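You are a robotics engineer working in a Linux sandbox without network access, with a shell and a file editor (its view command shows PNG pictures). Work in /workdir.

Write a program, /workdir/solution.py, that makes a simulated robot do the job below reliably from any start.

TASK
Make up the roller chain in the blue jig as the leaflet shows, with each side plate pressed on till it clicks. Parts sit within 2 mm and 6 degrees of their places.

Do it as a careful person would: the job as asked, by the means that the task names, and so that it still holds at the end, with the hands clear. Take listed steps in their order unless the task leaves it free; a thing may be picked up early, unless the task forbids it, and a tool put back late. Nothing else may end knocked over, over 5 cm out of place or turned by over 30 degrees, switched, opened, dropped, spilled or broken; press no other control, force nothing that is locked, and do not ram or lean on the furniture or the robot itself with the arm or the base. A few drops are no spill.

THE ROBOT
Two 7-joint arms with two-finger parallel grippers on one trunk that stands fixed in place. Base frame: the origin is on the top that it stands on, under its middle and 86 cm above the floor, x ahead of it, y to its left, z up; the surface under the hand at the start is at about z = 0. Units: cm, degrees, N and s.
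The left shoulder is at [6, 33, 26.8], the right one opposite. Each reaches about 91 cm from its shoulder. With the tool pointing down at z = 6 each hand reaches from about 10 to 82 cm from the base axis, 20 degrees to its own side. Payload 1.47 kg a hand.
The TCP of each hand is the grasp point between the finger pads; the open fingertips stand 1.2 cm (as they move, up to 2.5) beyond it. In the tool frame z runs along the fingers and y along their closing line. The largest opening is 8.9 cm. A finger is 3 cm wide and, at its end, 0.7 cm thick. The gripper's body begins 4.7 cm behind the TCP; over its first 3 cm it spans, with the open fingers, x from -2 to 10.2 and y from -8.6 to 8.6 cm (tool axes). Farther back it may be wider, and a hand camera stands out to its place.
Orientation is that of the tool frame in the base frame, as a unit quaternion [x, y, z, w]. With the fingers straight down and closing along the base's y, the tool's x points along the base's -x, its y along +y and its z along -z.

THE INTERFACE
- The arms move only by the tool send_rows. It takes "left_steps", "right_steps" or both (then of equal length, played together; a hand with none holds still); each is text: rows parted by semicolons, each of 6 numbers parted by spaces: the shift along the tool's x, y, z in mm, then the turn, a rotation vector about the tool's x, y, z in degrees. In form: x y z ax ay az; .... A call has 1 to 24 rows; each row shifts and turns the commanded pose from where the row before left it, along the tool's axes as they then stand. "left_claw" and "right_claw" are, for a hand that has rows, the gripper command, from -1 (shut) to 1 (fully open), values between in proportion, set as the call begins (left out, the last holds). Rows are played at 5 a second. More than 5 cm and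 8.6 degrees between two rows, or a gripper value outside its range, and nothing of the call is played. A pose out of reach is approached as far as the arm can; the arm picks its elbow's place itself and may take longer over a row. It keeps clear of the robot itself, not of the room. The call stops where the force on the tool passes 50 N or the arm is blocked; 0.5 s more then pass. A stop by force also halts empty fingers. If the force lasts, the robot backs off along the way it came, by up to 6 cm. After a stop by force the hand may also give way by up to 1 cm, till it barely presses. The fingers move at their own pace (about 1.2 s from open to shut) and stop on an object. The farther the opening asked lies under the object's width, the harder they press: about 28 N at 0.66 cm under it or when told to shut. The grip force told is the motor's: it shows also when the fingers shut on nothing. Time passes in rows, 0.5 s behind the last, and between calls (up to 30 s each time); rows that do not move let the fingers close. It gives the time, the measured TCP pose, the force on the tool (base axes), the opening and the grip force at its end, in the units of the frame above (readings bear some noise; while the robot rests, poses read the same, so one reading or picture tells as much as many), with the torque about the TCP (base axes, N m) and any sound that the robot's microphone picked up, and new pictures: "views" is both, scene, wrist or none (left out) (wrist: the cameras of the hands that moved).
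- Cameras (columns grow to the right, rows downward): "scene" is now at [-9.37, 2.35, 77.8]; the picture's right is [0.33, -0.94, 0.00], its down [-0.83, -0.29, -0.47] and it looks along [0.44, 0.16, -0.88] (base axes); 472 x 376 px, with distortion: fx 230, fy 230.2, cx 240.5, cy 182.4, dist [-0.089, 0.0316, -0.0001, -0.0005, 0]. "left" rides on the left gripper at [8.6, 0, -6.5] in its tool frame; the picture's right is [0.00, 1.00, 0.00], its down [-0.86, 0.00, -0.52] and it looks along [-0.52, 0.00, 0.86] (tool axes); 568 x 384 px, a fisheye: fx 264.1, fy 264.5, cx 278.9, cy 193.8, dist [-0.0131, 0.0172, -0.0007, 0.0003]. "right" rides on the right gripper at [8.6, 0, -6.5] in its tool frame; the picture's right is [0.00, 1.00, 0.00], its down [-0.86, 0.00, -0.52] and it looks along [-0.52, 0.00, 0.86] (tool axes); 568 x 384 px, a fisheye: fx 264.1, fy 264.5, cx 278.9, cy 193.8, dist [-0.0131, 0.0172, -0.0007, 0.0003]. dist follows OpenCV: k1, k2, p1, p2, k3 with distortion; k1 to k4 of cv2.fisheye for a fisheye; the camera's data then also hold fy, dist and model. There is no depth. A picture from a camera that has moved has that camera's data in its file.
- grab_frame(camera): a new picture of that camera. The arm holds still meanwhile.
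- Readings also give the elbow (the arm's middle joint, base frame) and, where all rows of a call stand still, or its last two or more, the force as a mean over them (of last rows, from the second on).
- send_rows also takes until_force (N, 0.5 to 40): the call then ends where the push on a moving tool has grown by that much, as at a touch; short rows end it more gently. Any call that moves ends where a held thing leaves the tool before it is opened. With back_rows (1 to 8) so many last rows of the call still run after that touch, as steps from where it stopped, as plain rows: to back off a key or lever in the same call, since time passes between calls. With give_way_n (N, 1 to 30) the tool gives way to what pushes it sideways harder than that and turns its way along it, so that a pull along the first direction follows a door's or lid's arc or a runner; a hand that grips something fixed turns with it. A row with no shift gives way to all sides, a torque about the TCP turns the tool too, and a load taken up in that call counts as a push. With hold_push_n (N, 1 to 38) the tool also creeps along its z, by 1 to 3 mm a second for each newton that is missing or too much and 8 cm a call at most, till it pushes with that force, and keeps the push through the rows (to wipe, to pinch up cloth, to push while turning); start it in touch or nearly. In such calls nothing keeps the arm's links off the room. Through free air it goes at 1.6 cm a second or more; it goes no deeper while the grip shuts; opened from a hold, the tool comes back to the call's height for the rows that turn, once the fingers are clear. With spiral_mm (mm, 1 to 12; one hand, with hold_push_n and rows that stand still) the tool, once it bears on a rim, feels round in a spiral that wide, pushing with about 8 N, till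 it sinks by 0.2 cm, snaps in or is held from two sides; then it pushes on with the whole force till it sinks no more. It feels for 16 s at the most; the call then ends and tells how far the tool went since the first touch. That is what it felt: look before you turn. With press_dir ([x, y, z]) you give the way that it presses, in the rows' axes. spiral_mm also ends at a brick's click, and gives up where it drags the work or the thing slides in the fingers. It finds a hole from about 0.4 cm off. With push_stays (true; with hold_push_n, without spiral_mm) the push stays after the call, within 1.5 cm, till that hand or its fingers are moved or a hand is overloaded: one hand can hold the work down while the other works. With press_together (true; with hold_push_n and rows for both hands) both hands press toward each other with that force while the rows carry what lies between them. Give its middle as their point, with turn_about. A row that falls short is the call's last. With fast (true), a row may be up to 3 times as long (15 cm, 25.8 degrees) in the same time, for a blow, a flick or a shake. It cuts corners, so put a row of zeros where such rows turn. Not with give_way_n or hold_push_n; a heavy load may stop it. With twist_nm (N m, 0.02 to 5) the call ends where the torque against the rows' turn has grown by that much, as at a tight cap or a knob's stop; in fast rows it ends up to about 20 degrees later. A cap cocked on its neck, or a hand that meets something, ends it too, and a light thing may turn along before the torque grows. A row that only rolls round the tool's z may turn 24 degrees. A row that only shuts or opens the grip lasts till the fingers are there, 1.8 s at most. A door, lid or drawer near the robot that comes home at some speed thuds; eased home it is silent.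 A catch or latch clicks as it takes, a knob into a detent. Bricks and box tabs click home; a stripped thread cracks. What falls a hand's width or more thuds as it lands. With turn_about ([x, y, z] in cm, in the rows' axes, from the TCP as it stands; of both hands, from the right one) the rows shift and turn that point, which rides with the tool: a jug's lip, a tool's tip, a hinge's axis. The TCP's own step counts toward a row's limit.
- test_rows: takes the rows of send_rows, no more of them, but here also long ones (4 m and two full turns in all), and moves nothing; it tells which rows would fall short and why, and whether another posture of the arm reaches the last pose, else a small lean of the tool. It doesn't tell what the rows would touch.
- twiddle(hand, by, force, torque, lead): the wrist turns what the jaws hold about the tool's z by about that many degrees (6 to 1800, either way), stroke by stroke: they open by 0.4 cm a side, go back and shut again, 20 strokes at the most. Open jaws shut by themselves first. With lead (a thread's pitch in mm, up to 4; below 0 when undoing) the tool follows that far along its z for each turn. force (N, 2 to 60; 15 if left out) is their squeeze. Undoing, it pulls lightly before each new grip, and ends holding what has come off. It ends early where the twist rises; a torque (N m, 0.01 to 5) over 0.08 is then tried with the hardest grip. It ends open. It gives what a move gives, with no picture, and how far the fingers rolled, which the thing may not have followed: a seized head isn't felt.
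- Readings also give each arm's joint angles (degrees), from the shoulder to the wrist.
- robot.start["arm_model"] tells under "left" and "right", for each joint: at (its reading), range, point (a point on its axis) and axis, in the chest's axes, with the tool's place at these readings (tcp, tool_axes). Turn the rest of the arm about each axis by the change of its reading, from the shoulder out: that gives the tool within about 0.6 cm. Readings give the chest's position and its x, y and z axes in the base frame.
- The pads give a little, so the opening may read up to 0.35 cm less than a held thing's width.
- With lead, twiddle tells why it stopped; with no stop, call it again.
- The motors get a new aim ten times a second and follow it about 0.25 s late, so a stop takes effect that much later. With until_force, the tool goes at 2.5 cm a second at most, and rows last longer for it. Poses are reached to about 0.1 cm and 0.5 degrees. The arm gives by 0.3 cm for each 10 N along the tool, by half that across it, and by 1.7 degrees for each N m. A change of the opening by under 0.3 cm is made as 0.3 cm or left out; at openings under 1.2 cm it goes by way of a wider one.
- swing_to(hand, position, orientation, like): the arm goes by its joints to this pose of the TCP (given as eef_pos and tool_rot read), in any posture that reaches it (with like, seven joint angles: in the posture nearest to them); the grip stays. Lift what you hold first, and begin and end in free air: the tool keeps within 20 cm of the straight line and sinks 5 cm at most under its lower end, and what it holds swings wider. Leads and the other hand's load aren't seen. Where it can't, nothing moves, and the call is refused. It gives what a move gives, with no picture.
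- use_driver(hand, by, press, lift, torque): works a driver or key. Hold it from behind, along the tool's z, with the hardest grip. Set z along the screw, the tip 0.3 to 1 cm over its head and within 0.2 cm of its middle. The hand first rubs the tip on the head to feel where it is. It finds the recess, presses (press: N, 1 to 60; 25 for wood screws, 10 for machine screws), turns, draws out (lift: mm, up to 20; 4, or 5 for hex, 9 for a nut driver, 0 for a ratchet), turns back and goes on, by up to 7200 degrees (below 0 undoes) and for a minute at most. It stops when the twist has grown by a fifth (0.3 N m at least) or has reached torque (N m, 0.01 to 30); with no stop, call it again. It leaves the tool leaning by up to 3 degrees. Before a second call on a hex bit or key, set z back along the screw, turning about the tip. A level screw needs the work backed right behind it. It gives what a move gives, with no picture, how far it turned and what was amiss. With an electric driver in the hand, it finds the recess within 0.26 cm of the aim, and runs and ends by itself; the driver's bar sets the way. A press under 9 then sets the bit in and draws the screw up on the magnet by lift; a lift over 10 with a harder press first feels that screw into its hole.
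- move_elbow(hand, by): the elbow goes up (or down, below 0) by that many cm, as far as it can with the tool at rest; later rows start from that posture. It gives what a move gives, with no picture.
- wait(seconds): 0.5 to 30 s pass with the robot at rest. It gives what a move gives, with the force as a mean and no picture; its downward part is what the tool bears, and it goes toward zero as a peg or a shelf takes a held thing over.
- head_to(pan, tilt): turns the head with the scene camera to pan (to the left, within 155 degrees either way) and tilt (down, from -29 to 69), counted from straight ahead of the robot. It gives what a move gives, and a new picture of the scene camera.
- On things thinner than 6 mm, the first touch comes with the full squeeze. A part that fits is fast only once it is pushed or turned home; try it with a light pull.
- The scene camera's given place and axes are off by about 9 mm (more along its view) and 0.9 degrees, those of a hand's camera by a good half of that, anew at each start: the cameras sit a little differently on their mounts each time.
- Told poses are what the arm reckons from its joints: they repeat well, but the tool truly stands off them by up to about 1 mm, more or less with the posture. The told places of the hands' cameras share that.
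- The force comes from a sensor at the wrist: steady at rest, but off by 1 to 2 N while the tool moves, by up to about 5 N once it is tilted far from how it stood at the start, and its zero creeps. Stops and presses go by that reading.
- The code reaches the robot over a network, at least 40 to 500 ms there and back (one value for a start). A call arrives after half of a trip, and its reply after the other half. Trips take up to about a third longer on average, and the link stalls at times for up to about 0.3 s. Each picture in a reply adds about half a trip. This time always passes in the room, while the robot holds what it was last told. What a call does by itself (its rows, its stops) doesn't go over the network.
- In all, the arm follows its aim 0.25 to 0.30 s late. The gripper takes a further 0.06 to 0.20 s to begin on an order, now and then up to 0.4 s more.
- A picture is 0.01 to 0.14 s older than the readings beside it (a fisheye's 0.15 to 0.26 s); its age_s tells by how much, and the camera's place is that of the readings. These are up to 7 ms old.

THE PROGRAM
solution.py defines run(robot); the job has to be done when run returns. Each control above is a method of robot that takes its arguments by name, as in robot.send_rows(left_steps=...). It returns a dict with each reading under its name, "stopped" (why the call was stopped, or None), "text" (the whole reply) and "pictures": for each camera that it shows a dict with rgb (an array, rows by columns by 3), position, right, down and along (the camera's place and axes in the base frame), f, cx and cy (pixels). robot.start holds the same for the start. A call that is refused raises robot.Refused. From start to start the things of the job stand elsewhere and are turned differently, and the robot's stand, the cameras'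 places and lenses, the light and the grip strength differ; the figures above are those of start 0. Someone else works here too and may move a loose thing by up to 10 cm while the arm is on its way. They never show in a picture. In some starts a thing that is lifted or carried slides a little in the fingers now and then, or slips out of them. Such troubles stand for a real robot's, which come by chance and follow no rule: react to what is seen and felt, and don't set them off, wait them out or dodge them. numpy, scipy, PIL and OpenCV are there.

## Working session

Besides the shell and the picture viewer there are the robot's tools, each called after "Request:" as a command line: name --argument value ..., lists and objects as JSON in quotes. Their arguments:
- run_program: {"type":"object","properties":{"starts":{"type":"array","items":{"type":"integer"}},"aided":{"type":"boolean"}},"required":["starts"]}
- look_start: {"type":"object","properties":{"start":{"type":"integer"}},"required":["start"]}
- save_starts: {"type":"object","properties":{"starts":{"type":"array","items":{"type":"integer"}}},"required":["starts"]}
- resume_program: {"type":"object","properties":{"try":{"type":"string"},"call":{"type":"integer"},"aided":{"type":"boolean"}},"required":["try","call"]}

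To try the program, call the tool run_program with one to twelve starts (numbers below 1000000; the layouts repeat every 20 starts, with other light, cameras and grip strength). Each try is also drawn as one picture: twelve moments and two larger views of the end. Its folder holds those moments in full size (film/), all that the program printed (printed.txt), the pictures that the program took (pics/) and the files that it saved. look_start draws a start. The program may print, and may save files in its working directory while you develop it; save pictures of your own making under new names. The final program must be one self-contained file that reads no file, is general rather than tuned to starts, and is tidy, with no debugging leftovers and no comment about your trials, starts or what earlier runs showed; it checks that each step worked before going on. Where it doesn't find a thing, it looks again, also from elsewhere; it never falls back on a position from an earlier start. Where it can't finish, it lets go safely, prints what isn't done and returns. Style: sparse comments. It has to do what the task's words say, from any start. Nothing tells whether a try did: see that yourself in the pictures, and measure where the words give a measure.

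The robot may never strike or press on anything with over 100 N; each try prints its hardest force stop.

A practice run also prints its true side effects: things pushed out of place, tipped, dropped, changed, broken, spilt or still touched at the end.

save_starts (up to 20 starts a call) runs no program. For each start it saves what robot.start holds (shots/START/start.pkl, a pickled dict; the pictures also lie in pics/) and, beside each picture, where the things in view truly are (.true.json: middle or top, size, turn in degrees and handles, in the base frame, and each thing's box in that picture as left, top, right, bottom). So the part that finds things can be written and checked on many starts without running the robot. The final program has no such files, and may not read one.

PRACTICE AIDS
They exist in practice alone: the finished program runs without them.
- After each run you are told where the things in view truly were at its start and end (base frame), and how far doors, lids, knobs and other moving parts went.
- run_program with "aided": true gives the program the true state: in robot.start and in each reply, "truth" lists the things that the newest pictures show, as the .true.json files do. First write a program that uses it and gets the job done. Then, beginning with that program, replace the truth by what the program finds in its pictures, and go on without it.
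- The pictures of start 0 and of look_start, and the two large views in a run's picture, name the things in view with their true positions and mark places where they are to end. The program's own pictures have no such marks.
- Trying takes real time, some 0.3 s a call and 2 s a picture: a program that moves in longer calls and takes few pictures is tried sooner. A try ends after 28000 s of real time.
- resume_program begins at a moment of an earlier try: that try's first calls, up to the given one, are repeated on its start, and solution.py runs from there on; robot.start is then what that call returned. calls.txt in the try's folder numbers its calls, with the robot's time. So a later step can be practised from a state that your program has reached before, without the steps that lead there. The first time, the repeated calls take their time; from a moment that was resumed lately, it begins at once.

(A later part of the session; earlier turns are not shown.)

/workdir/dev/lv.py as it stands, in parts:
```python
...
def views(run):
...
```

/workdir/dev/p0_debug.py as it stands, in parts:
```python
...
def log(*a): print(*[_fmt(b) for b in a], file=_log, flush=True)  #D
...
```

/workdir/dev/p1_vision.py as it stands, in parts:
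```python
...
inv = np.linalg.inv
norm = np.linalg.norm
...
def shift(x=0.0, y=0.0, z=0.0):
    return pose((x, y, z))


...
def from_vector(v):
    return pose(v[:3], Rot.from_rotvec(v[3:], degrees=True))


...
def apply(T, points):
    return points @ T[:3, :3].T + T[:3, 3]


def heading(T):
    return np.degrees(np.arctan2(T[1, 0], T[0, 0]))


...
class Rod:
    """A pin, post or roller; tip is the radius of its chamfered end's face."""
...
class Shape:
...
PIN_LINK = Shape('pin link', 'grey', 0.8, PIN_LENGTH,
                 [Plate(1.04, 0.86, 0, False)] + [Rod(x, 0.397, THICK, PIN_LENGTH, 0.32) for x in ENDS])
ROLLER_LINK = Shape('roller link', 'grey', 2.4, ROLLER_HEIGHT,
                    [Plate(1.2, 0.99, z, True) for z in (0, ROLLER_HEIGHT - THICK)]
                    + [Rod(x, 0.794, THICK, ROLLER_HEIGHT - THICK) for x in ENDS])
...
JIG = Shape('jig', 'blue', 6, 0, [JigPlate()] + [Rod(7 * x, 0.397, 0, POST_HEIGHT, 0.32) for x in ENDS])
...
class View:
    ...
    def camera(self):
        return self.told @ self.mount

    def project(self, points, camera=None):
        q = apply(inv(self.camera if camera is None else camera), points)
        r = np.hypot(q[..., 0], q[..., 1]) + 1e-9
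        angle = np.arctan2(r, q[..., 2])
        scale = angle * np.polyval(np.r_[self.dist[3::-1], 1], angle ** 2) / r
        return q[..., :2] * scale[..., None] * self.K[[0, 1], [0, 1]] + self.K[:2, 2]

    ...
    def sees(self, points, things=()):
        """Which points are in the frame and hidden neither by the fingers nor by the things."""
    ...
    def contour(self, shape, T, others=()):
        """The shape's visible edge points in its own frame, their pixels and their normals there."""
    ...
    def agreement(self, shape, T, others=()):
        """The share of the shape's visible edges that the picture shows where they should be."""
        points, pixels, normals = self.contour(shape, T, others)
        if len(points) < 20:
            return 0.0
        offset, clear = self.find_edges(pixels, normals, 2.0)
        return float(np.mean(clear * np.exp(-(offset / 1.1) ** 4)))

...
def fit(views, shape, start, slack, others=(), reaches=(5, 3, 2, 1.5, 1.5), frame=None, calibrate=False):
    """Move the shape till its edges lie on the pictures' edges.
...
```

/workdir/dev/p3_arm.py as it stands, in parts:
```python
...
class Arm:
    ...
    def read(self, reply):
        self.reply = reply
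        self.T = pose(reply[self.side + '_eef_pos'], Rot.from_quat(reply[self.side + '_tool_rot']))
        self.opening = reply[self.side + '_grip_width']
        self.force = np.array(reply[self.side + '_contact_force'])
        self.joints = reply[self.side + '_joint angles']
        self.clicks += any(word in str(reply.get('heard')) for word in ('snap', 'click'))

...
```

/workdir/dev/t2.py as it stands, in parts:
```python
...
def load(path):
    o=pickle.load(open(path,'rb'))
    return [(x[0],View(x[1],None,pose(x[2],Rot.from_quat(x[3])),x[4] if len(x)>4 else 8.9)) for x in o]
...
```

```bash
cd /workdir && cat dev/p3_arm.py dev/p0_debug.py dev/build.sh
```

```text
# ---------------------------------------------------------------- arms

class Trouble(Exception):
    pass


class Dropped(Trouble):
    pass


FINGERS_DOWN = turn('x', 180)
STILL = np.zeros(6)


def raised(T, height):
    return shift(z=height) @ T


def tool_at(p, yaw):
    """Fingers down, the camera's side towards yaw."""
    return level(p, yaw) @ FINGERS_DOWN


class Arm:
    def __init__(self, robot, side):
        self.robot, self.side = robot, side
        self.mount = np.eye(4)
        self.calibrated = False
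        self.clicks = 0
        self.read(robot.start)
        self.aim, self.readings = self.T, 1
        self.camera = inv(self.T) @ camera_pose(robot.start['pictures'][side])
        self.shoulder = np.array(robot.start['arm_model'][side]['point'][0])

    def read(self, reply):
        self.reply = reply
        self.T = pose(reply[self.side + '_eef_pos'], Rot.from_quat(reply[self.side + '_tool_rot']))
        self.opening = reply[self.side + '_grip_width']
        self.force = np.array(reply[self.side + '_contact_force'])
        self.joints = reply[self.side + '_joint angles']
        self.clicks += any(word in str(reply.get('heard')) for word in ('snap', 'click'))

    def radius(self, p):
        return norm((p - self.shoulder)[:2])

    def twist(self, p, yaw):
        """About how far the last joint stands from its middle with the hand at p, heading yaw."""
        return wrap(yaw - np.degrees(np.arctan2(p[1] - self.shoulder[1], p[0] - self.shoulder[0])))

    def margin(self, p):
        """How far p lies inside the ring that the hand reaches with its fingers down."""
        return min(self.radius(p) - 17.0, 72.0 - self.radius(p))

    def within_reach(self, T, margin=7.0):
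        out = (T[:3, 3] - self.shoulder) * [1, 1, 0]
        return pose(unit(out) * np.clip(norm(out), 17.0 + margin, 72.0 - margin) - out) @ T

    def steps(self, rows):
        return {self.side + '_steps': '; '.join(' '.join('%.3f' % v for v in np.r_[r[:3] * 10, r[3:]]) for r in rows)}

    def send(self, rows, opening=None, **options):
        """Play the rows; returns why they were stopped, if they were."""
        if opening is not None:
            options[self.side + '_claw'] = float(np.clip(opening / 4.45 - 1, -1, 1))
        before, stopped = self.aim, None
        while rows and not stopped:
            self.read(self.robot.send_rows(**self.steps(rows[:24]), **options))
            log_reply(self)  #D
            for row in rows[:24]:
                self.aim = self.aim @ from_vector(row)
            rows, stopped = rows[24:], self.reply['stopped']
        # The joints stick a little, so the commanded pose is reckoned from several readings.
        off = to_vector(inv(self.aim) @ self.T)
        if stopped or norm(self.force) < 3:
            fresh = stopped or norm(off[:3]) > 0.2 or norm(off[3:]) > 1 or norm((self.aim - before)[:3, 3]) > 6
            self.readings = 1 if fresh else min(self.readings + 1, 4)
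            self.aim = self.aim @ from_vector(off / self.readings)
        if stopped and 'left the tool' in stopped:
            raise Dropped('a part slipped out of the fingers')
        return stopped

    def rows_through(self, goals, step=3.5):
        rows, here = [], self.aim
        for goal in goals:
            travel, spin = goal[:3, 3] - here[:3, 3], to_vector(inv(here) @ goal)[3:]
            count = int(max(1, np.ceil(norm(travel) / step), np.ceil(norm(spin) / 8)))
            last = here
            for share in np.arange(1, count + 1) / count:
                T = pose(travel * share) @ here @ from_vector(np.r_[0, 0, 0, spin * share])
                rows.append(to_vector(inv(last) @ T))
                last = T
            here = goal
        return rows

    def reaches(self, *goals):
        rows = self.rows_through(goals, step=15)
        return 'every row is in reach' in self.robot.test_rows(**self.steps(rows[:24]))['text']

    def move(self, *goals, step=3.5, settle=0, **options):
        """Go through the poses in straight lines; returns whether the last was reached."""
        stopped = self.send(self.rows_through(goals, step) + [STILL] * settle, **options)
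        off = to_vector(inv(goals[-1]) @ self.T)
        return not stopped and norm(off[:3]) < 0.5 and norm(off[3:]) < 2

    def travel(self, goal, clear, **options):
        """Go up to the height clear, across, and down to the goal, never twisting past the wrist's stop."""
        self.lift_elbow()
        height = max(clear, min(self.T[2, 3], goal[2, 3]))
        start, end = (raised(T, max(0.0, height - T[2, 3])) for T in (self.aim, goal))
        way = [start] if height > self.aim[2, 3] + 0.05 else []
        twists = [self.twist(T[:3, 3], heading(T)) for T in (start, end)]
        if norm((end - start)[:2, 3]) > 10 or abs(twists[1] - twists[0]) > 90:
            middle = self.within_reach(pose((start + end)[:3, 3] / 2), min(7.0, self.margin(end[:3, 3]) + 3))[:3, 3]
            way.append(tool_at(middle, np.mean(twists) - self.twist(middle, 0)))
        if height > goal[2, 3] + 0.05:
            way.append(end)
        return self.move(*way, goal, **options)

    def lift_elbow(self):
        if abs(self.joints[2]) > 30 and self.margin(self.T[:3, 3]) > 3:
            self.read(self.robot.move_elbow(hand=self.side, by=25))
            log_reply(self)  #D
            log('ELBOW', self.joints)  #D
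            self.aim, self.readings = self.T, 1

    def descend(self, depth, force, step=0.125):
        """Feel straight down; returns whether something was touched."""
        count = int(np.ceil(depth / step))
        row = np.r_[self.T[:3, :3].T @ (-UP * depth / count), 0, 0, 0]
        return bool(self.send([row] * count, until_force=force))

    def rise(self, height, step=1.5):
        self.move(raised(self.aim, height), step=step)

    def grip(self, opening):
        self.send([STILL], opening=opening)

    def look(self):
        self.read(self.robot.wait(seconds=0.5))
        picture = self.robot.grab_frame(camera=self.side)['pictures'][self.side]
        view = View(picture, self.mount, camera_pose(picture) @ inv(self.camera), self.opening)
        log_view(self, view)  #D
        return view
import json as _json, sys as _sys, time as _time  #D
_log = open('log.txt', 'w'); _views = open('views.jsonl', 'w'); _count = [0, 0]  #D
def _fmt(a):  #D
    if isinstance(a, np.ndarray) and a.shape == (4, 4): a = to_vector(a)  #D
    if isinstance(a, (np.ndarray, list, tuple)): return '[' + ' '.join(_fmt(b) for b in a) + ']'  #D
    return '%.2f' % a if isinstance(a, (float, np.floating)) else str(a)  #D
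def log(*a): print(*[_fmt(b) for b in a], file=_log, flush=True)  #D
def log_reply(arm):  #D
    r = arm.reply; _count[1] = r['t']  #D
    extra = [l for l in r['text'].split('\n') if not l.startswith(('t:', 'left_', 'right_', 'chest', 'head pan', 'left joints', 'right joints')) and 'changed by as much' not in l]  #D
    if extra: log('  NOTE t=%.1f' % r['t'], _sys._getframe(2).f_code.co_name, arm.T[:3, 3], ' | '.join(extra)[:200])  #D
def log_view(arm, view):  #D
    log('  view', _count[0], 't=%.1f' % arm.reply['t'], _sys._getframe(2).f_code.co_name, arm.side, 'w', arm.opening, 'q', *[int(q) for q in arm.joints]); _count[0] += 1  #D
    print(_json.dumps(dict(tool=view.tool.tolist(), opening=view.opening, mount=view.mount.tolist(), by=_sys._getframe(2).f_code.co_name)), file=_views, flush=True)  #D
cd /workdir
if [ "$1" = final ]; then cat dev/p[1-9]_*.py | grep -v '#D$' > solution.py; else cat dev/p[1-9]_*.py dev/p0_debug.py > solution.py; fi
python3 -m py_compile solution.py && wc -l solution.py
```

```bash
cd /workdir && cat dev/p4_job.py
```

```text
# ---------------------------------------------------------------- the job

STEPS = ([(PIN_LINK, k * PITCH) for k in (-2, 0, 2)] + [(ROLLER_LINK, k * PITCH) for k in (-3, -1, 1, 3)]
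         + [(SIDE_PLATE, k * PITCH) for k in (-2, 0, 2)])
SEAT = {PIN_LINK: -THICK, ROLLER_LINK: 0.0, SIDE_PLATE: ROLLER_HEIGHT}
ENTRY = {PIN_LINK: THICK, ROLLER_LINK: PIN_LENGTH - THICK, SIDE_PLATE: PIN_LENGTH - THICK - ROLLER_HEIGHT}
FINGERTIPS_AT = {PIN_LINK: 0.8, ROLLER_LINK: 0.12, SIDE_PLATE: -0.2}


class Job:
    def __init__(self, robot):
        self.robot = robot
        self.arms = [Arm(robot, 'left'), Arm(robot, 'right')]
        self.arm = None
        self.jig = None
        self.loose = []
        self.placed = {}

    @property
    def board(self):
        return Board(self.jig)

    @property
    def clear(self):
        """The TCP height at which empty fingers pass over everything on the board."""
        return self.jig[2, 3] + PIN_LENGTH + 3.2

    def things(self, but=None):
        return [(JIG, self.jig)] + [(shape, self.jig @ T) for (shape, x), T in self.placed.items()
                                    if (shape, x) != but]

    def over_jig(self, x, y, z, yaw=0.0):
        return tool_at(apply(self.jig, np.array([x, y, z])), heading(self.jig) + yaw)

    def locate_jig(self):
        views = [View(p) for p in self.robot.start['pictures'].values()]
        found = [f for view in views for f in find_jig(view, 4.0)]
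        if not found:
            raise Trouble('the jig was not found')
        votes = [sum(0.5 - m for m, U in found if norm(U[:3, 3] - T[:3, 3]) < 5) - misfit for misfit, T in found]
        self.jig = found[int(np.argmax(votes))][1]

    def park(self, arm):
        outwards = np.sign(arm.shoulder[1])
        spot = arm.shoulder * [1, 1, 0] + [24, outwards * (22 if arm is self.arms[0] else 0), 26]
        arm.travel(tool_at(spot, heading(arm.T) if abs(arm.twist(spot, heading(arm.T))) < 150 else 0), self.clear + 5)

    def lengthwise(self, *points):
        """0 or 180: the hand's heading along the jig that twists the wrist least at these points."""
        points = points or [self.jig[:3, 3]]
        return min((0, 180), key=lambda yaw: max(abs(self.arm.twist(p, heading(self.jig) + yaw)) for p in points))

    def use(self, arm):
        if arm is self.arm:
            return
        self.park(self.arms[arm is self.arms[0]])
        self.arm = arm
        if not arm.calibrated:
            self.calibrate()

    def calibrate(self):
        """Find how the hand's camera sits on its mount, from views of the jig all round."""
        arm, yaw = self.arm, self.lengthwise()
        arm.travel(arm.within_reach(self.over_jig(0, 0, 17, yaw) @ shift(-2)), self.clear + 5, opening=8.9)
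        view = arm.look()
        found = [T for _, T in find_jig(view, self.jig[2, 3]) if norm(T[:3, 3] - self.jig[:3, 3]) < 12]
        others = self.things()[1:]
        fits = [fit([view], JIG, T, [2, 2, 2, 1, 1, 3], others, reaches=(r, r, 5, 3, 2, 1.5))
                for r in (6, 12) for T in found + [self.jig]]
        T = max(fits, key=lambda T: view.agreement(JIG, T, others))
        self.jig = level(T[:3, 3], heading(T))
        middle = arm.within_reach(self.over_jig(0, 0, 7, yaw), 9)
        turns = sorted((-180, -90, 90, 180), key=lambda t: abs(arm.twist(middle[:3, 3], heading(middle)) + t))[:2]
        views = [view]
        for goal in [middle @ shift(-4, 0, 0.5), middle @ shift(4, 0, 0.5), raised(middle, 1) @ turn('y', -18),
                     middle @ turn('y', 22)] + [raised(middle, 1) @ turn('z', -t) for t in turns]:
            arm.travel(goal, self.clear)
            views.append(arm.look())
            self.jig = fit(views, JIG, self.jig, [1, 1, 1, 0, 0, 2], others, reaches=(12, 8, 5, 3, 2), calibrate=True)
            arm.mount = views[0].mount
        self.jig = fit(views, JIG, self.jig, [1, 1, 1, 0, 0, 2], others, reaches=(2, 1.5, 1.5), calibrate=True)
        arm.mount, arm.calibrated = views[0].mount, True
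        log('CALIBRATED', self.jig, arm.mount, [v.agreement(JIG, self.jig, others) for v in views])  #D

    def survey(self):
        arm, yaw = self.arm, self.lengthwise()
        self.loose = []
        for x in sorted((-21, 0, 21), key=lambda x: x * np.sign(self.jig[1, 3] - arm.T[1, 3])):
            arm.travel(arm.within_reach(self.over_jig(x, 2, 13, yaw)), self.clear, opening=8.9)
            view = arm.look()
            for shapes in ([PIN_LINK, ROLLER_LINK], [SIDE_PLATE]):
                for part in find_parts(view, self.board, shapes, jig_mask(view, self.jig)):
                    same = [p for p in self.loose if norm((p.middle - part.middle)[:2]) < 2]
                    if all(p.score < part.score for p in same):
                        self.loose = [p for p in self.loose if p not in same] + [part]
        log('SURVEY', *[(p.shape.name[0], p.middle[:2].round(1).tolist().__str__(), int(heading(p.T)), int(p.tilt), p.score) for p in self.loose])  #D

    def facing(self, T, yaw):
        """The same pose of a part, its x turned towards yaw unless that twists the wrist too far."""
        def cost(T):
            return abs(wrap(heading(T) - yaw)) + 1000 * (abs(self.arm.twist(T[:3, 3], heading(T))) > 140)
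        return min((T, T @ turn('z', 180)), key=cost)

    def ease(self, arm, part, x):
        """How well this arm reaches both the part and its place."""
        margin = min(arm.margin(part.middle), arm.margin(apply(self.jig, np.array([x, 0, 0]))))
        return min(margin, 3.0) + 0.3 * (arm is self.arm) + 0.001 * margin

    def grasp(self, part):
        height = FINGERTIPS_AT[part.shape] + fingertip(part.shape.width)
        return tool_at(part.T[:3, 3] + height * UP, heading(part.T))

    def pick(self, shape, x):
        for attempt in range(6):
            parts = [p for p in self.loose if p.shape is shape and p.tilt < 10]
            if not parts:
                self.survey()
                continue
            slot = apply(self.jig, np.array([x, 0, 0]))
            arm, part = max(((a, p) for a in self.arms for p in parts),
                            key=lambda c: self.ease(*c, x) - 0.002 * norm(c[1].middle - slot))
            self.use(arm)
            self.loose.remove(part)
            yaw = heading(self.jig) + self.lengthwise(slot, part.middle)
            part.T = self.facing(part.T, yaw)
            opening = shape.width + 1.5
            above = raised(self.grasp(part), 4.6) @ shift(-5)
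            arm.travel(above, self.clear, opening=opening)
            top = arm.look()
            near = np.zeros(top.blueness.shape, np.uint8)
            cv2.circle(near, tuple(int(v) for v in top.project(part.middle)), 90, 1, -1)
            seen = [p for p in find_parts(top, self.board, [shape], jig_mask(top, self.jig) | (near == 0))
                    if p.tilt < 10 and norm((p.middle - part.middle)[:2]) < 2.5]
            if not seen:
                log('gone')  #D
                self.survey()
                continue
            part = seen[0]
            part.T = self.facing(part.T, heading(arm.T))
            arm.move(raised(self.grasp(part), 4.2), raised(self.grasp(part), 3.4), step=2.5)
            side = arm.look()
            rough = part.T
            fits = []
            for rise in (0, STAND_HEIGHT) if shape is SIDE_PLATE else (0,):
                ray = part.middle - top.camera[:3, 3]
                T = pose(ray * (self.board.z + rise - part.T[2, 3]) / ray[2]) @ part.T
                fits.append(settle([top, side], shape, T, (0.3, 0.3, 0.15, 0, 0, 3), reaches=(3, 2, 1.5, 1.5)))
            part.T = max(fits, key=lambda T: top.agreement(shape, T) + side.agreement(shape, T))
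            log('part', shape.name, rough, part.T, top.agreement(shape, part.T), side.agreement(shape, part.T))  #D
            if side.agreement(shape, part.T) < 0.55:
                self.survey()
                continue
            goal = self.grasp(part)
            if not arm.move(raised(goal, 0.8), step=0.4, until_force=5) or not arm.move(goal, step=0.2, until_force=5):
                arm.rise(4)
                self.survey()
                continue
            arm.grip(0)
            if abs(arm.opening - shape.width) > 0.25:
                arm.grip(opening)
                arm.rise(4)
                self.survey()
                continue
            view = arm.look()
            centred = tool_at([*view.tool[:2, 3], 0], heading(view.tool)) @ FINGERS_DOWN
            along = apply(inv(centred), part.T[:3, 3])
            start = centred @ shift(along[0], 0, along[2])
            T = settle([view], shape, start, (0.05, 0.1, 0, 0, 0, 0.4), reaches=(4, 2, 1.5, 1.5))
            log('gripped', inv(start) @ T, view.agreement(shape, T), inv(T) @ settle([view], shape, T, (.5, .5, .5, 0, 5, 3), reaches=(3, 2, 1.5)))  #D
            return inv(view.tool) @ T
        raise Trouble('no %s could be picked up' % shape.name)

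    def aim(self, shape, x, views, held):
        """Where the part is to sit, from the jig and the pins as the pictures show them."""
        others = self.things()[1:]
        jig = fit(views, JIG, self.jig, [0.3, 0.3, 0.3, 0.2, 0.2, 0.5], others, reaches=(7, 4, 2, 1.5, 1.5))
        log('jig', inv(self.jig) @ jig, [v.agreement(JIG, jig, others) for v in views])  #D
        self.jig = jig
        tips = []
        for end in ENDS:
            tip = np.array([x + end, 0, 0])
            for key in self.placed:
                if key[0] is PIN_LINK and shape is not PIN_LINK and abs(key[1] - tip[0]) < PITCH:
                    T = fit(views[:1], PIN_LINK, jig @ self.placed[key], [0.04, 0.04, 0, 0, 0, 1], self.things(key),
                            reaches=(3, 2, 1.5))
                    tip = apply(inv(jig) @ T, np.array([tip[0] - key[1], 0, 0]))
            tips.append(tip * [1, 1, 0])
        run = tips[1] - tips[0]
        local = level((tips[0] + tips[1]) / 2 + SEAT[shape] * UP, np.degrees(np.arctan2(run[1], run[0])))
        log('aim', local, run[0])  #D
        return jig @ local

    def place(self, shape, x, held):
        arm = self.arm
        seat = self.facing(self.jig @ shift(x, 0, SEAT[shape]), heading(arm.T))
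        lift = PIN_LENGTH - THICK + 0.9 - SEAT[shape]

        def tool_for(T):
            tool = T @ inv(held)
            yaw = heading(tool)
            upright = tool_at((0, 0, 0), yaw)
            return tool_at(T[:3, 3] - apply(upright, held[:3, 3]), yaw)

        hover = raised(tool_for(seat), lift)
        arm.rise(1.0, step=0.5)
        arm.travel(hover @ shift(-5), hover[2, 3], step=2.5)
        first = arm.look()
        arm.move(hover, step=2.5)
        second = arm.look()
        for view in (first, second):  #D
            T0 = view.tool @ held  #D
            T = settle([view], shape, T0, (0.2, 0.1, 0, 0, 0, 0.4), reaches=(4, 2, 1.5, 1.5))  #D
            log('held', view.agreement(shape, T0), inv(T0) @ T, view.agreement(shape, T), inv(T0) @ settle([view], shape, T, (.5, .5, .5, 0, 5, 3), reaches=(3, 2, 1.5)))  #D
        seat = self.facing(self.aim(shape, x, [first, second], held), heading(arm.T))
        ring = 0.06 if shape is PIN_LINK else 0.1
        tries = [(0, 0)] + [(r * ring * np.cos(a), r * ring * np.sin(a)) for r in (1, 2)
                            for a in np.radians([0, 180, 90, 270, 45, 225, 135, 315])]
        for dx, dy in tries:
            goal = tool_for(seat @ shift(dx, dy))
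            for gap in (0.65, 0.45, 0.3, 0.15):
                arm.move(raised(goal, ENTRY[shape] + gap), step=1.0, settle=1)
            log('lined up', (arm.T[:3, 3] - goal[:3, 3]), heading(arm.T) - heading(goal))  #D
            arm.descend(ENTRY[shape] + 0.6, 4 if shape is PIN_LINK else 8, 0.08 if shape is PIN_LINK else 0.125)
            short = arm.T[2, 3] - goal[2, 3]
            log('INSERT', shape.name, dx, dy, arm.T[:3, 3] - goal[:3, 3], arm.force)  #D
            if shape is PIN_LINK and 0.16 < short < 0.45:
                arm.send([STILL] * 2, hold_push_n=6, spiral_mm=2)
                short = arm.T[2, 3] - goal[2, 3]
                log('SPIRAL', arm.T[:3, 3] - goal[:3, 3], arm.force)  #D
            if short < (0.16 if shape is PIN_LINK else 0.4):
                break
            arm.rise(ENTRY[shape] + 0.8 - short, step=0.5)
        else:
            raise Trouble('a %s would not go into its place' % shape.name)
        arm.grip(shape.width + 1.2)
        arm.rise(self.clear - arm.T[2, 3])
        arm.move(arm.aim @ shift(-3), opening=6)
        view = arm.look()
        T = fit([view], shape, seat, [0.1, 0.1, 0.1, 0, 0, 2], self.things(), reaches=(4, 2, 1.5))
        log('placed', inv(self.jig) @ T, view.agreement(shape, T, self.things()))  #D
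        local = inv(self.jig) @ seat
        self.placed[shape, x] = level(local[:3, 3], wrap(heading(local), 180))

    def press(self, x):
        """Press a side plate home with the shut fingertips, between its two pins."""
        arm = self.arm
        top = apply(self.jig @ self.placed[SIDE_PLATE, x], UP * (THICK + fingertip(0)))
        yaw = min((heading(self.jig) + t for t in (-90, 90)), key=lambda yaw: abs(arm.twist(top, yaw)))
        goal = tool_at(top, yaw)
        arm.travel(raised(goal, 1.5), self.clear, opening=0)
        for gap in (1.0, 0.8, 0.6):
            arm.move(raised(goal, gap), step=1.0)
        arm.descend(1.0, 4)
        log('touch', arm.T[:3, 3] - goal[:3, 3])  #D
        before = arm.clicks
        for _ in range(20):
            push = np.r_[arm.force[:2] * 0.012, -0.12]
            arm.send([np.r_[arm.T[:3, :3].T @ push, 0, 0, 0]])
            if arm.clicks > before or arm.force[2] > 43:
                break
        log('PRESS', arm.T[:3, 3] - goal[:3, 3], arm.force, arm.clicks - before)  #D
        arm.move(goal, step=0.4)
        arm.rise(2.5)

    def work(self):
        self.locate_jig()
        self.use(min(self.arms, key=lambda a: a.radius(self.jig[:3, 3])))
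        self.survey()
        for shape, x in STEPS:
            for attempt in range(3):
                try:
                    self.place(shape, x, self.pick(shape, x))
                    break
                except Dropped:
                    log('DROPPED')  #D
                    self.arm.look()
                    self.arm.grip(8.9)
                    self.survey()
            if shape is SIDE_PLATE:
                self.press(x)
        self.arm.travel(self.arm.within_reach(self.over_jig(0, 0, 12, self.lengthwise())), self.clear, opening=8.9)
        self.arm.look()


def run(robot):
    job = Job(robot)
    try:
        job.work()
    except Trouble as trouble:
        print('Not done:', trouble)
```

```bash
cd /workdir && cat dev/lv.py dev/sum.py dev/ik.py; ls runs; python3 dev/lv.py runs/008_start8 "[0,7,8,9]"; cat shots/0/*.true.json 2>/dev/null | head -5; ls shots/0 shots/0/pics
```

```text
import sys,json,glob,os; sys.path.insert(0,'/workdir/dev')
from t2 import *
exec(open('/workdir/dev/p2_find.py').read())
def views(run):
    meta=[json.loads(l) for l in open(run+'/views.jsonl')]
    files=[f for f in sorted(glob.glob(run+'/pics/*.png'),key=lambda f:int(os.path.basename(f).split('_')[0])) if not os.path.basename(f).startswith('000') and 'scene' not in f]
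    class L:
        def __len__(s): return len(meta)
        def __getitem__(s,i):
            m,f=meta[i],files[len(files)-len(meta):][i]; p=json.load(open(f[:-4]+'.json')); p['rgb']=cv2.imread(f)[...,::-1].copy()
            v=View(p,np.array(m['mount']),np.array(m['tool']),m['opening']); v.by=m['by']; return v
    return L()
def sheet(run,idx,box=(170,40,390,340),cols=8,s=1):
    V=views(run); ims=[]
    for i in idx:
        v=V[i]; im=draw(v,[],box,s).copy(); cv2.putText(im,f'{i} {v.by}',(3,14),0,.5,(255,255,0)); ims.append(im)
    mont(ims,cols,'/workdir/pics/m.png')
if __name__=='__main__':
    idx=eval(sys.argv[2]); sheet(sys.argv[1],idx,*[eval(a) for a in sys.argv[3:]])
import sys,glob,re
n=int(sys.argv[1]); pat=sys.argv[2] if len(sys.argv)>2 else 'NOTE|ELBOW|PRESS|gone|DROP|CALIB|SURVEY'
for r in sorted(glob.glob('/workdir/runs/*'))[-n:]:
    print('==',r[14:]); L=open(r+'/log.txt').read().split('\n')
    for l in L:
        if re.search(pat,l) and 'went since the first' not in l and 'heard: snap' not in l: print(l[:230])
    print('  tries',''.join('S' if l.startswith('SPIRAL') else l.split()[1][0] for l in L if l.startswith(('INSERT','SPIRAL'))),'q3 max',max(abs(int(l.split()[-5])) for l in L if l.startswith('  view')),'q7 max',max(abs(int(l.split()[-1])) for l in L if l.startswith('  view')))
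import sys; sys.path.insert(0,'dev')
from t2 import *
from scipy.optimize import least_squares
d=pickle.load(open('shots/0/start.pkl','rb'))
def fk(side,q):
    m=d['arm_model'][side]; T=np.eye(4); pts=[]
    for a,q0,p,ax in zip(q,m['at'],m['point'],m['axis']):
        pts.append(apply(T,np.array(p))+[0,0,26.8])
        T=T@pose(p)@pose(rotation=Rot.from_rotvec(np.array(ax)*(a-q0),degrees=True))@pose(-np.array(p))
    return shift(z=26.8)@T@pose(m['tcp'],Rot.from_matrix(np.array(m['tool_axes']).T)),pts
def ik(side,G,q3,q):
    rg=np.array(d['arm_model'][side]['range'])
    f=lambda x:np.r_[to_vector(inv(G)@fk(side,x)[0])*[1,1,1,.3,.3,.3],(x[2]-q3)*.1]
    r=least_squares(f,np.clip(q,rg[:,0]+1,rg[:,1]-1),bounds=(rg[:,0],rg[:,1])); return r.x,norm(r.fun[:6])
if __name__=='__main__':
  for side,p,q in [('left',(20.8,29.5,6.35),[-27,-30,8,160,6,50,67]),('left',(20.8,34.5,6.35),[-27,-30,8,160,6,50,67]),('right',(20.8,34.5,6.35),[70,50,5,40,0,80,-20])]:
    G=level(p,90)@turn('x',180); print(side,p)
    for q3 in (-60,-30,0,30,60,90,120):
        x,e=ik(side,G,q3,q); print('  ',x.round(0),round(e,2),'elbow',fk(side,x)[1][3].round(0),'wrist',fk(side,x)[1][5].round(0))
002_start2
003_start8
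004_start4
005_start4
006_start6
007_start0
008_start1
008_start2
008_start8
shots/0:
pics
start.pkl

shots/0/pics:
000_left.json
000_left.png
000_left.true.json
000_right.json
000_right.png
000_right.true.json
000_scene.json
000_scene.png
000_scene.true.json
```

View /workdir/pics/m.png

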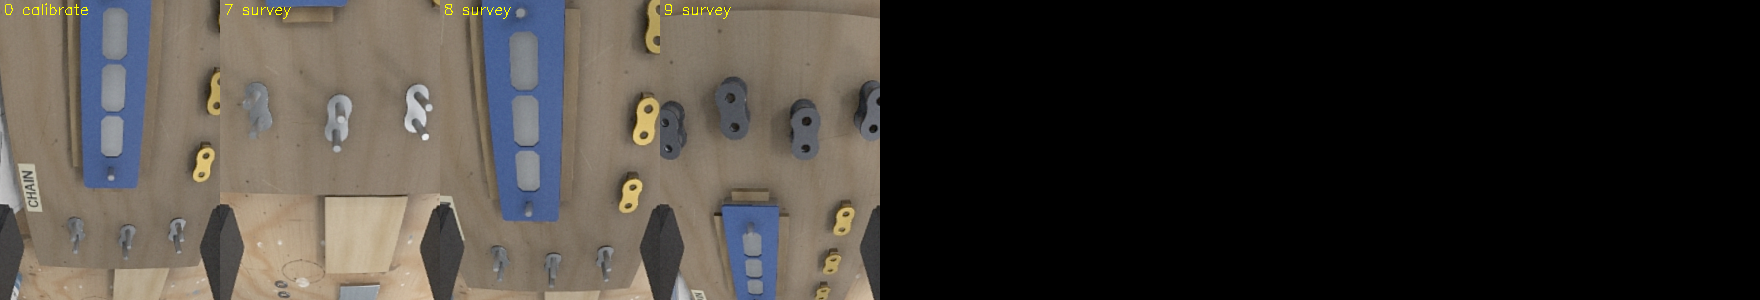

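```bash
cd /workdir && cat > dev/ortho.py <<'E'
import sys; sys.path.insert(0,'/workdir/dev')
from lv import *
run=sys.argv[1]; V=views(run)
import re
l=[x for x in open(run+'/log.txt') if x.startswith('CALIB')][0]; v=[float(a) for a in re.findall(r'-?\d+\.\d+',l)[:6]]; jig=from_vector(np.array(v)); print(v)
s=14; X,Y=np.meshgrid(np.arange(-36*s,36*s)/s,np.arange(-20*s,20*s)/s)
P=apply(jig,np.stack([X,-Y,0*X-1.5],-1)); acc=np.zeros(X.shape+(3,)); best=np.full(X.shape,1e9)
for i in eval(sys.argv[2]):
    w=V[i]; px=w.project(P).astype(np.float32); im=cv2.remap(w.rgb,px[...,0],px[...,1],1)
    d=norm(P-w.camera[:3,3],axis=-1)+1e9*~w.sees(P.reshape(-1,3)).reshape(X.shape); m=d<best; acc[m]=im[m]; best[m]=d[m]
acc=acc.astype(np.uint8).copy()
for x in range(-30,31,10): cv2.line(acc,((x+36)*s,0),((x+36)*s,12),(255,0,0)); cv2.putText(acc,str(x),((x+36)*s,25),0,.4,(255,0,0))
for y in range(-15,16,5): cv2.line(acc,(0,(20-y)*s),(12,(20-y)*s),(255,0,0)); cv2.putText(acc,str(y),(14,(20-y)*s),0,.4,(255,0,0))
cv2.imwrite('/workdir/pics/m.png',acc[...,::-1])
E
python3 dev/ortho.py runs/008_start8 "[7,8,9]"; python3 -c "
import json
for t in json.load(open('shots/0/pics/000_scene.true.json')): print(t)" | cut -c1-220
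```

```text
[31.29, 26.01, 4.71, 0.0, 0.0, 89.84]
time_s
things
```

View /workdir/pics/m.png

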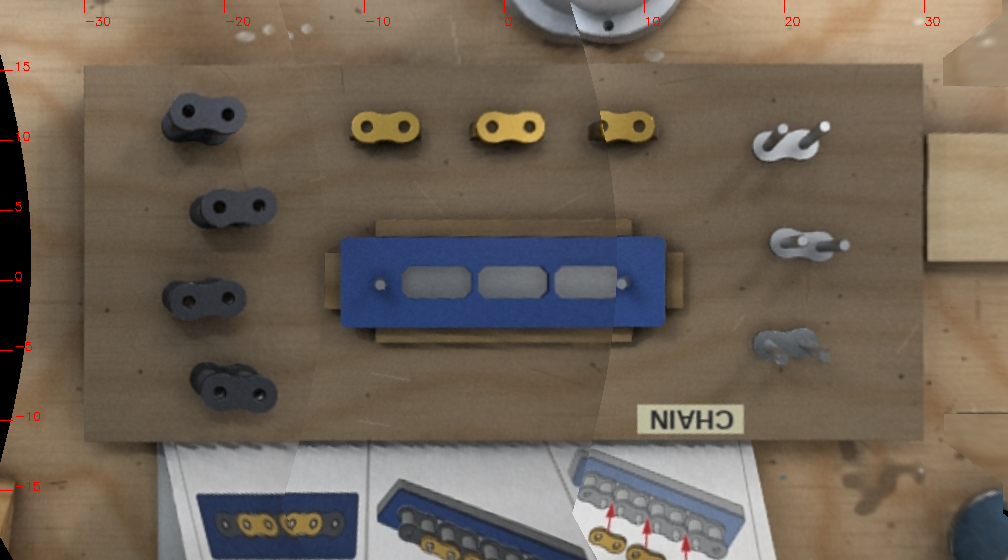

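```bash
cd /workdir && for r in 008_start8 008_start2 008_start1; do echo == $r; grep -E "^(lined|INSERT|SPIRAL)" runs/$r/log.txt | head -34 | paste - - | cut -c1-170 | head -16; done; grep -B12 -A6 DROPPED runs/008_start1/log.txt | cut -c1-200
```

```text
== 008_start8
lined up [-0.01 0.02 0.49] 0.31	INSERT pin link 0 0 [0.02 0.01 0.23] [0.00 0.00 0.40]
SPIRAL [-0.03 0.07 -0.09] [0.60 0.20 0.30]	lined up [-0.06 -0.02 0.44] 0.19
INSERT pin link 0 0 [0.02 -0.02 -0.06] [-0.30 -0.20 0.50]	lined up [-0.03 0.04 0.48] 0.24
INSERT pin link 0 0 [0.05 0.01 -0.02] [-0.40 0.20 0.80]	lined up [0.02 -0.01 3.07] 0.17
INSERT roller link 0 0 [0.12 -0.05 2.83] [-0.50 -0.30 0.70]	lined up [-0.04 -0.02 3.09] 0.01
INSERT roller link 0.10 0.00 [-0.03 0.13 1.31] [0.30 2.40 -1.10]	lined up [0.01 -0.07 3.09] -0.48
INSERT roller link -0.10 0.00 [0.00 -0.04 -0.09] [-0.50 -0.10 0.90]	lined up [-0.03 -0.03 3.13] -0.16
INSERT roller link 0 0 [0.01 -0.00 -0.02] [-0.20 -0.10 0.60]	lined up [-0.02 0.05 3.09] -0.29
INSERT roller link 0 0 [0.02 -0.04 -0.02] [-0.30 -0.20 0.30]	lined up [0.03 -0.02 3.07] 0.06
INSERT roller link 0 0 [0.07 0.01 2.99] [-0.40 -0.30 0.50]	lined up [-0.01 -0.05 3.11] 0.06
INSERT roller link 0.10 0.00 [0.04 -0.04 3.00] [0.30 0.00 0.60]	lined up [-0.01 -0.04 3.01] -0.18
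INSERT roller link -0.10 0.00 [0.03 -0.04 2.95] [0.20 -0.10 -0.60]	lined up [-0.01 0.01 3.11] -0.18
INSERT roller link 0.00 0.10 [0.04 0.03 2.96] [-0.30 -0.20 0.80]	lined up [0.02 0.00 3.06] 0.30
INSERT roller link -0.00 -0.10 [0.02 -0.01 3.00] [0.00 -0.30 0.80]	lined up [-0.05 -0.02 3.08] -0.18
INSERT roller link 0.07 0.07 [0.09 0.02 2.99] [-0.20 -0.10 0.40]	lined up [0.03 0.01 3.11] 0.06
INSERT roller link -0.07 -0.07 [0.09 0.07 1.95] [-0.50 0.10 0.80]	lined up [-0.05 0.00 3.13] 0.06
== 008_start2
lined up [0.02 -0.01 0.53] 0.04	INSERT pin link 0 0 [0.05 -0.03 0.29] [-0.30 0.00 1.10]
SPIRAL [-0.07 -0.03 -0.02] [0.10 0.00 0.60]	lined up [0.03 0.08 0.46] 0.06
INSERT pin link 0 0 [0.03 0.05 -0.02] [0.00 0.30 1.10]	lined up [0.05 0.01 0.49] -0.16
INSERT pin link 0 0 [0.05 -0.01 -0.01] [-0.20 -0.20 0.70]	lined up [0.01 0.00 3.08] -0.09
INSERT roller link 0 0 [-0.02 0.02 1.35] [-0.10 0.50 -0.40]	lined up [0.04 0.04 3.11] -0.09
INSERT roller link 0.10 0.00 [-0.00 0.09 1.41] [-0.10 0.80 0.40]	lined up [-0.04 -0.01 3.06] -0.17
INSERT roller link -0.10 0.00 [-0.06 -0.06 -0.06] [-0.50 0.20 0.60]	lined up [0.05 0.03 3.07] -0.25
INSERT roller link 0 0 [-0.01 -0.01 -0.05] [-0.30 0.50 1.40]	lined up [-0.01 0.07 3.08] -0.08
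INSERT roller link 0 0 [-0.03 0.01 -0.02] [-0.20 0.20 1.00]	lined up [0.05 -0.02 3.03] -0.19
INSERT roller link 0 0 [0.00 0.02 -0.02] [0.10 -0.10 0.80]	lined up [0.02 0.01 0.89] 0.10
INSERT side plate 0 0 [0.04 0.03 0.16] [-0.10 0.00 1.30]	lined up [0.02 -0.05 0.92] -0.08
INSERT side plate 0 0 [-0.01 -0.04 0.13] [0.60 0.30 1.80]	lined up [0.00 0.00 0.89] -0.10
INSERT side plate 0 0 [0.03 0.02 0.26] [-0.10 -0.40 0.70]	
== 008_start1
lined up [0.04 0.00 0.47] 0.02	INSERT pin link 0 0 [0.07 0.02 0.27] [-0.30 0.30 0.40]
SPIRAL [0.11 0.27 0.29] [-0.10 -0.10 0.00]	lined up [0.04 0.02 0.46] 0.02
INSERT pin link 0.06 0.00 [0.06 0.02 0.28] [-0.70 0.40 0.50]	SPIRAL [-0.06 0.13 -0.04] [0.50 0.30 0.20]
lined up [0.04 0.04 0.50] 0.12	INSERT pin link 0 0 [0.04 0.03 -0.01] [-0.40 0.20 0.40]
lined up [0.03 0.03 0.47] -0.33	INSERT pin link 0 0 [0.06 0.03 -0.01] [-0.10 0.30 0.70]
lined up [-0.00 -0.02 3.08] 0.13	INSERT roller link 0 0 [0.03 0.02 -0.03] [-0.20 0.30 0.50]
lined up [0.01 -0.01 3.07] -0.12	INSERT roller link 0 0 [0.01 0.00 -0.01] [-0.30 0.50 0.70]
lined up [0.00 0.08 3.03] 0.03	INSERT roller link 0 0 [0.04 0.08 -0.08] [-0.40 0.40 0.60]
lined up [0.03 0.02 3.11] 0.06	INSERT roller link 0 0 [0.03 0.07 -0.09] [0.10 0.20 0.30]
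lined up [0.04 0.02 0.87] -0.18	INSERT side plate 0 0 [0.07 0.02 0.24] [-0.10 0.10 0.80]
lined up [-0.03 0.03 0.84] -0.18	INSERT side plate 0 0 [0.04 0.04 0.20] [-0.30 -0.10 1.10]
lined up [0.01 -0.01 0.88] 0.12	INSERT side plate 0 0 [0.04 -0.01 0.25] [-0.60 0.20 1.10]
jig [-0.03 0.05 0.02 -0.01 -0.10 -0.21] [0.77 0.69]
aim [0.00 0.00 -0.32 0.00 0.00 0.00] 2.54
lined up [0.04 0.04 0.50] 0.12
INSERT pin link 0 0 [0.04 0.03 -0.01] [-0.40 0.20 0.40]
  view 25 t=181.0 place left w 5.99 q 5 -19 11 157 6 42 -78
placed [-0.01 -0.02 -0.37 0.00 -0.00 179.97] 0.88
  view 26 t=189.0 pick left w 2.27 q -33 -53 31 174 29 58 63
  view 27 t=192.6 pick left w 2.27 q -41 -45 26 173 24 50 54
part pin link [26.83 40.96 3.25 0.00 0.00 92.93] [26.82 40.96 3.17 0.00 0.00 92.80] 0.84 0.83
  view 28 t=199.4 pick left w 0.81 q -41 -35 29 176 26 39 54
gripped [-0.02 0.04 0.00 0.00 0.00 -0.18] 0.59 [0.08 0.01 0.08 0.00 -0.48 -0.44]
  NOTE t=203.2 move [33.14 27.55 11.73] stopped in row 9 (left hand): the held thing left the tool; the commanded pose is now the measured one
DROPPED
  view 29 t=204.5 work left w 0.00 q -30 -38 44 162 33 52 73
  NOTE t=208.4 travel [33.14 27.56 11.73] left hand out of reach, approached as far as the arm can: row 1
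ELBOW [-5.20 -30.40 18.20 163.50 12.50 46.40 90.00]
  view 30 t=215.1 survey left w 8.88 q 17 -37 -32 153 -22 60 -88
  NOTE t=217.7 travel [34.39 41.90 17.68] left hand out of reach, approached as far as the arm can: row 1
ELBOW [-3.50 -32.30 -13.30 154.40 -8.50 57.40 -100.40]
```

```bash
cd /workdir && cat > dev/t4.py <<'E'
import sys,re; sys.path.insert(0,'/workdir/dev')
from lv import *
class Pocket(JigPlate):
    def __init__(s): super().__init__(); s.walls=[s.walls[2]]
    def inside(s,P): return super().inside(P)&(abs(P[...,0])<4)
POCKET=Shape('p','b',0,0,[Pocket()]); POST=Shape('q','b',0,0,[Rod(0,0.397,0,1.6,0.32)])
np.set_printoptions(precision=2,suppress=True)
for run in sys.argv[1:]:
    V=views(run); L=open(run+'/log.txt').read().split('\n')
    l=[x for x in L if x.startswith('CALIB')][0]; v=[float(a) for a in re.findall(r'-?\d+\.\d+',l)[:12]]; jig=from_vector(np.array(v[:6])); print(run,v)
    idx=[i for i in range(len(V)) if json.loads(open(run+'/views.jsonl').readlines()[i])['by']=='place']
    placed=[]; k=0
    for shape,x in [(PIN_LINK,-5.08),(PIN_LINK,0),(PIN_LINK,5.08),(ROLLER_LINK,-7.62),(ROLLER_LINK,-2.54),(ROLLER_LINK,2.54),(ROLLER_LINK,7.62)]:
        if k+1>=len(idx): break
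        a,b=V[idx[k]],V[idx[k+1]]; k+=3
        oth=[(s,jig@T) for s,T in placed]
        J=fit([a,b],JIG,jig,[.3,.3,.3,.2,.2,.5],oth,reaches=(7,4,2,1.5,1.5)); out=f'{shape.name[0]} {x:5.2f} head {heading(a.tool):4.0f} jig {J[:3,3]}'
        for w in (a,b):
            if shape is PIN_LINK: S,T=POCKET,J@shift(x)
            elif abs(x)>7: S,T=POST,J@shift(np.sign(x)*8.89)
            else: continue
            U=fit([w],S,T,[.2,.2,0,0,0,0],oth,reaches=(4,3,2,1.5)); out+=f' | {(inv(T)@U)[:2,3]} {w.agreement(S,U,oth):.2f} n{len(w.contour(S,U,oth)[0])}'
        print(out); placed.append((shape,shift(x,0,-.32 if shape is PIN_LINK else 0)))
E
python3 dev/t4.py runs/008_start8 runs/008_start2 runs/008_start1; grep -hE "^(aim|gripped)" runs/008_start2/log.txt | head -14
```

```text
runs/008_start8 [31.29, 26.01, 4.71, 0.0, 0.0, 89.84, -0.22, -0.04, -0.8, 0.12, -0.02, -0.28]
p -5.08 head  -90 jig [31.29 25.99  4.7 ] | [-0.01 -0.  ] 0.99 n38 | [ 0.01 -0.  ] 0.61 n41
p  0.00 head   90 jig [31.29 25.98  4.7 ] | [-0.01  0.  ] 1.00 n38 | [ 0.01 -0.02] 0.69 n41
p  5.08 head   90 jig [31.29 25.95  4.68] | [-0.01 -0.02] 0.99 n38 | [0.01 0.01] 0.69 n37
r -7.62 head  -90 jig [31.3  25.96  4.7 ] | [0.03 0.02] 0.73 n28 | [-0.01 -0.02] 0.74 n28
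r -2.54 head  -90 jig [31.27 25.96  4.7 ]
r  2.54 head  -90 jig [31.27 25.92  4.71]
r  7.62 head  -90 jig [31.27 25.95  4.72] | [0.   0.01] 0.75 n28 | [ 0.06 -0.04] 0.26 n28
runs/008_start2 [36.3, 21.03, 4.77, 0.0, 0.0, 89.86, -0.7, 0.25, 0.25, -0.24, 0.17, 0.02]
p -5.08 head  -90 jig [36.3  21.04  4.78] | [-0.    0.01] 0.98 n38 | [-0.03 -0.02] 0.66 n41
p  0.00 head  -90 jig [36.25 20.99  4.78] | [0. 0.] 0.98 n38 | [ 0.   -0.01] 0.64 n39
p  5.08 head   90 jig [36.25 21.    4.74] | [ 0.01 -0.  ] 1.00 n38 | [ 0.02 -0.  ] 0.70 n40
r -7.62 head  -90 jig [36.29 20.99  4.77] | [0.01 0.01] 0.71 n28 | [-0.03  0.01] 0.70 n28
r -2.54 head  -90 jig [36.26 21.    4.77]
r  2.54 head  -90 jig [36.27 20.97  4.77]
r  7.62 head  -90 jig [36.26 20.99  4.78] | [0.01 0.02] 0.75 n28 | [-0.09  0.01] 0.20 n28
runs/008_start1 [36.31, 20.99, 4.74, 0.0, 0.0, 89.98, -0.48, -0.41, -0.55, 0.02, 0.39, 0.03]
p -5.08 head  -90 jig [36.31 20.98  4.73] | [-0.  0.] 0.99 n38 | [-0.02 -0.01] 0.78 n41
p  0.00 head  -90 jig [36.26 20.95  4.75] | [ 0.   -0.02] 1.00 n38 | [-0.03  0.02] 0.68 n38
p  5.08 head  -90 jig [36.25 20.94  4.71] | [ 0.01 -0.01] 0.99 n38 | [-0.01  0.01] 0.72 n38
r -7.62 head  -90 jig [36.24 20.95  4.73] | [ 0.01 -0.01] 0.72 n28 | [-0.02  0.02] 0.73 n28
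r -2.54 head  -90 jig [36.26 20.93  4.72]
r  2.54 head  -90 jig [36.25 21.06  4.74]
r  7.62 head  -90 jig [36.27 20.96  4.74] | [0.   0.01] 0.80 n28 | [0.11 0.1 ] 0.30 n28
gripped [-0.02 0.00 0.00 0.00 0.00 -0.23] 0.66 [0.04 0.01 0.03 -0.00 -0.46 -0.48]
aim [-5.08 0.00 -0.32 0.00 0.00 0.00] 2.54
gripped [-0.02 0.00 0.00 0.00 0.00 -0.20] 0.65 [0.05 0.01 0.05 -0.00 -0.34 -0.40]
aim [0.00 0.00 -0.32 0.00 0.00 0.00] 2.54
gripped [-0.05 -0.00 0.00 -0.00 0.00 -0.20] 0.67 [0.04 0.00 0.04 0.00 -0.82 -0.30]
aim [5.08 0.00 -0.32 0.00 0.00 0.00] 2.54
gripped [-0.03 -0.03 0.00 0.00 0.00 -0.13] 0.84 [-0.02 0.00 -0.02 0.00 0.10 -0.25]
aim [-7.61 -0.00 0.00 0.00 0.00 -0.22] 2.56
gripped [-0.02 -0.03 0.00 0.00 0.00 -0.10] 0.79 [-0.08 -0.00 -0.07 -0.00 0.48 -0.26]
aim [-2.51 0.01 0.00 0.00 0.00 -1.71] 2.53
gripped [-0.02 -0.02 -0.00 -0.00 0.00 -0.06] 0.83 [-0.05 -0.00 -0.05 -0.00 0.14 -0.19]
aim [2.59 -0.03 0.00 0.00 0.00 0.26] 2.58
gripped [-0.00 -0.02 0.00 -0.00 0.00 -0.18] 0.84 [-0.05 -0.00 -0.05 0.00 0.20 -0.32]
aim [7.64 -0.03 0.00 0.00 0.00 1.55] 2.49
```

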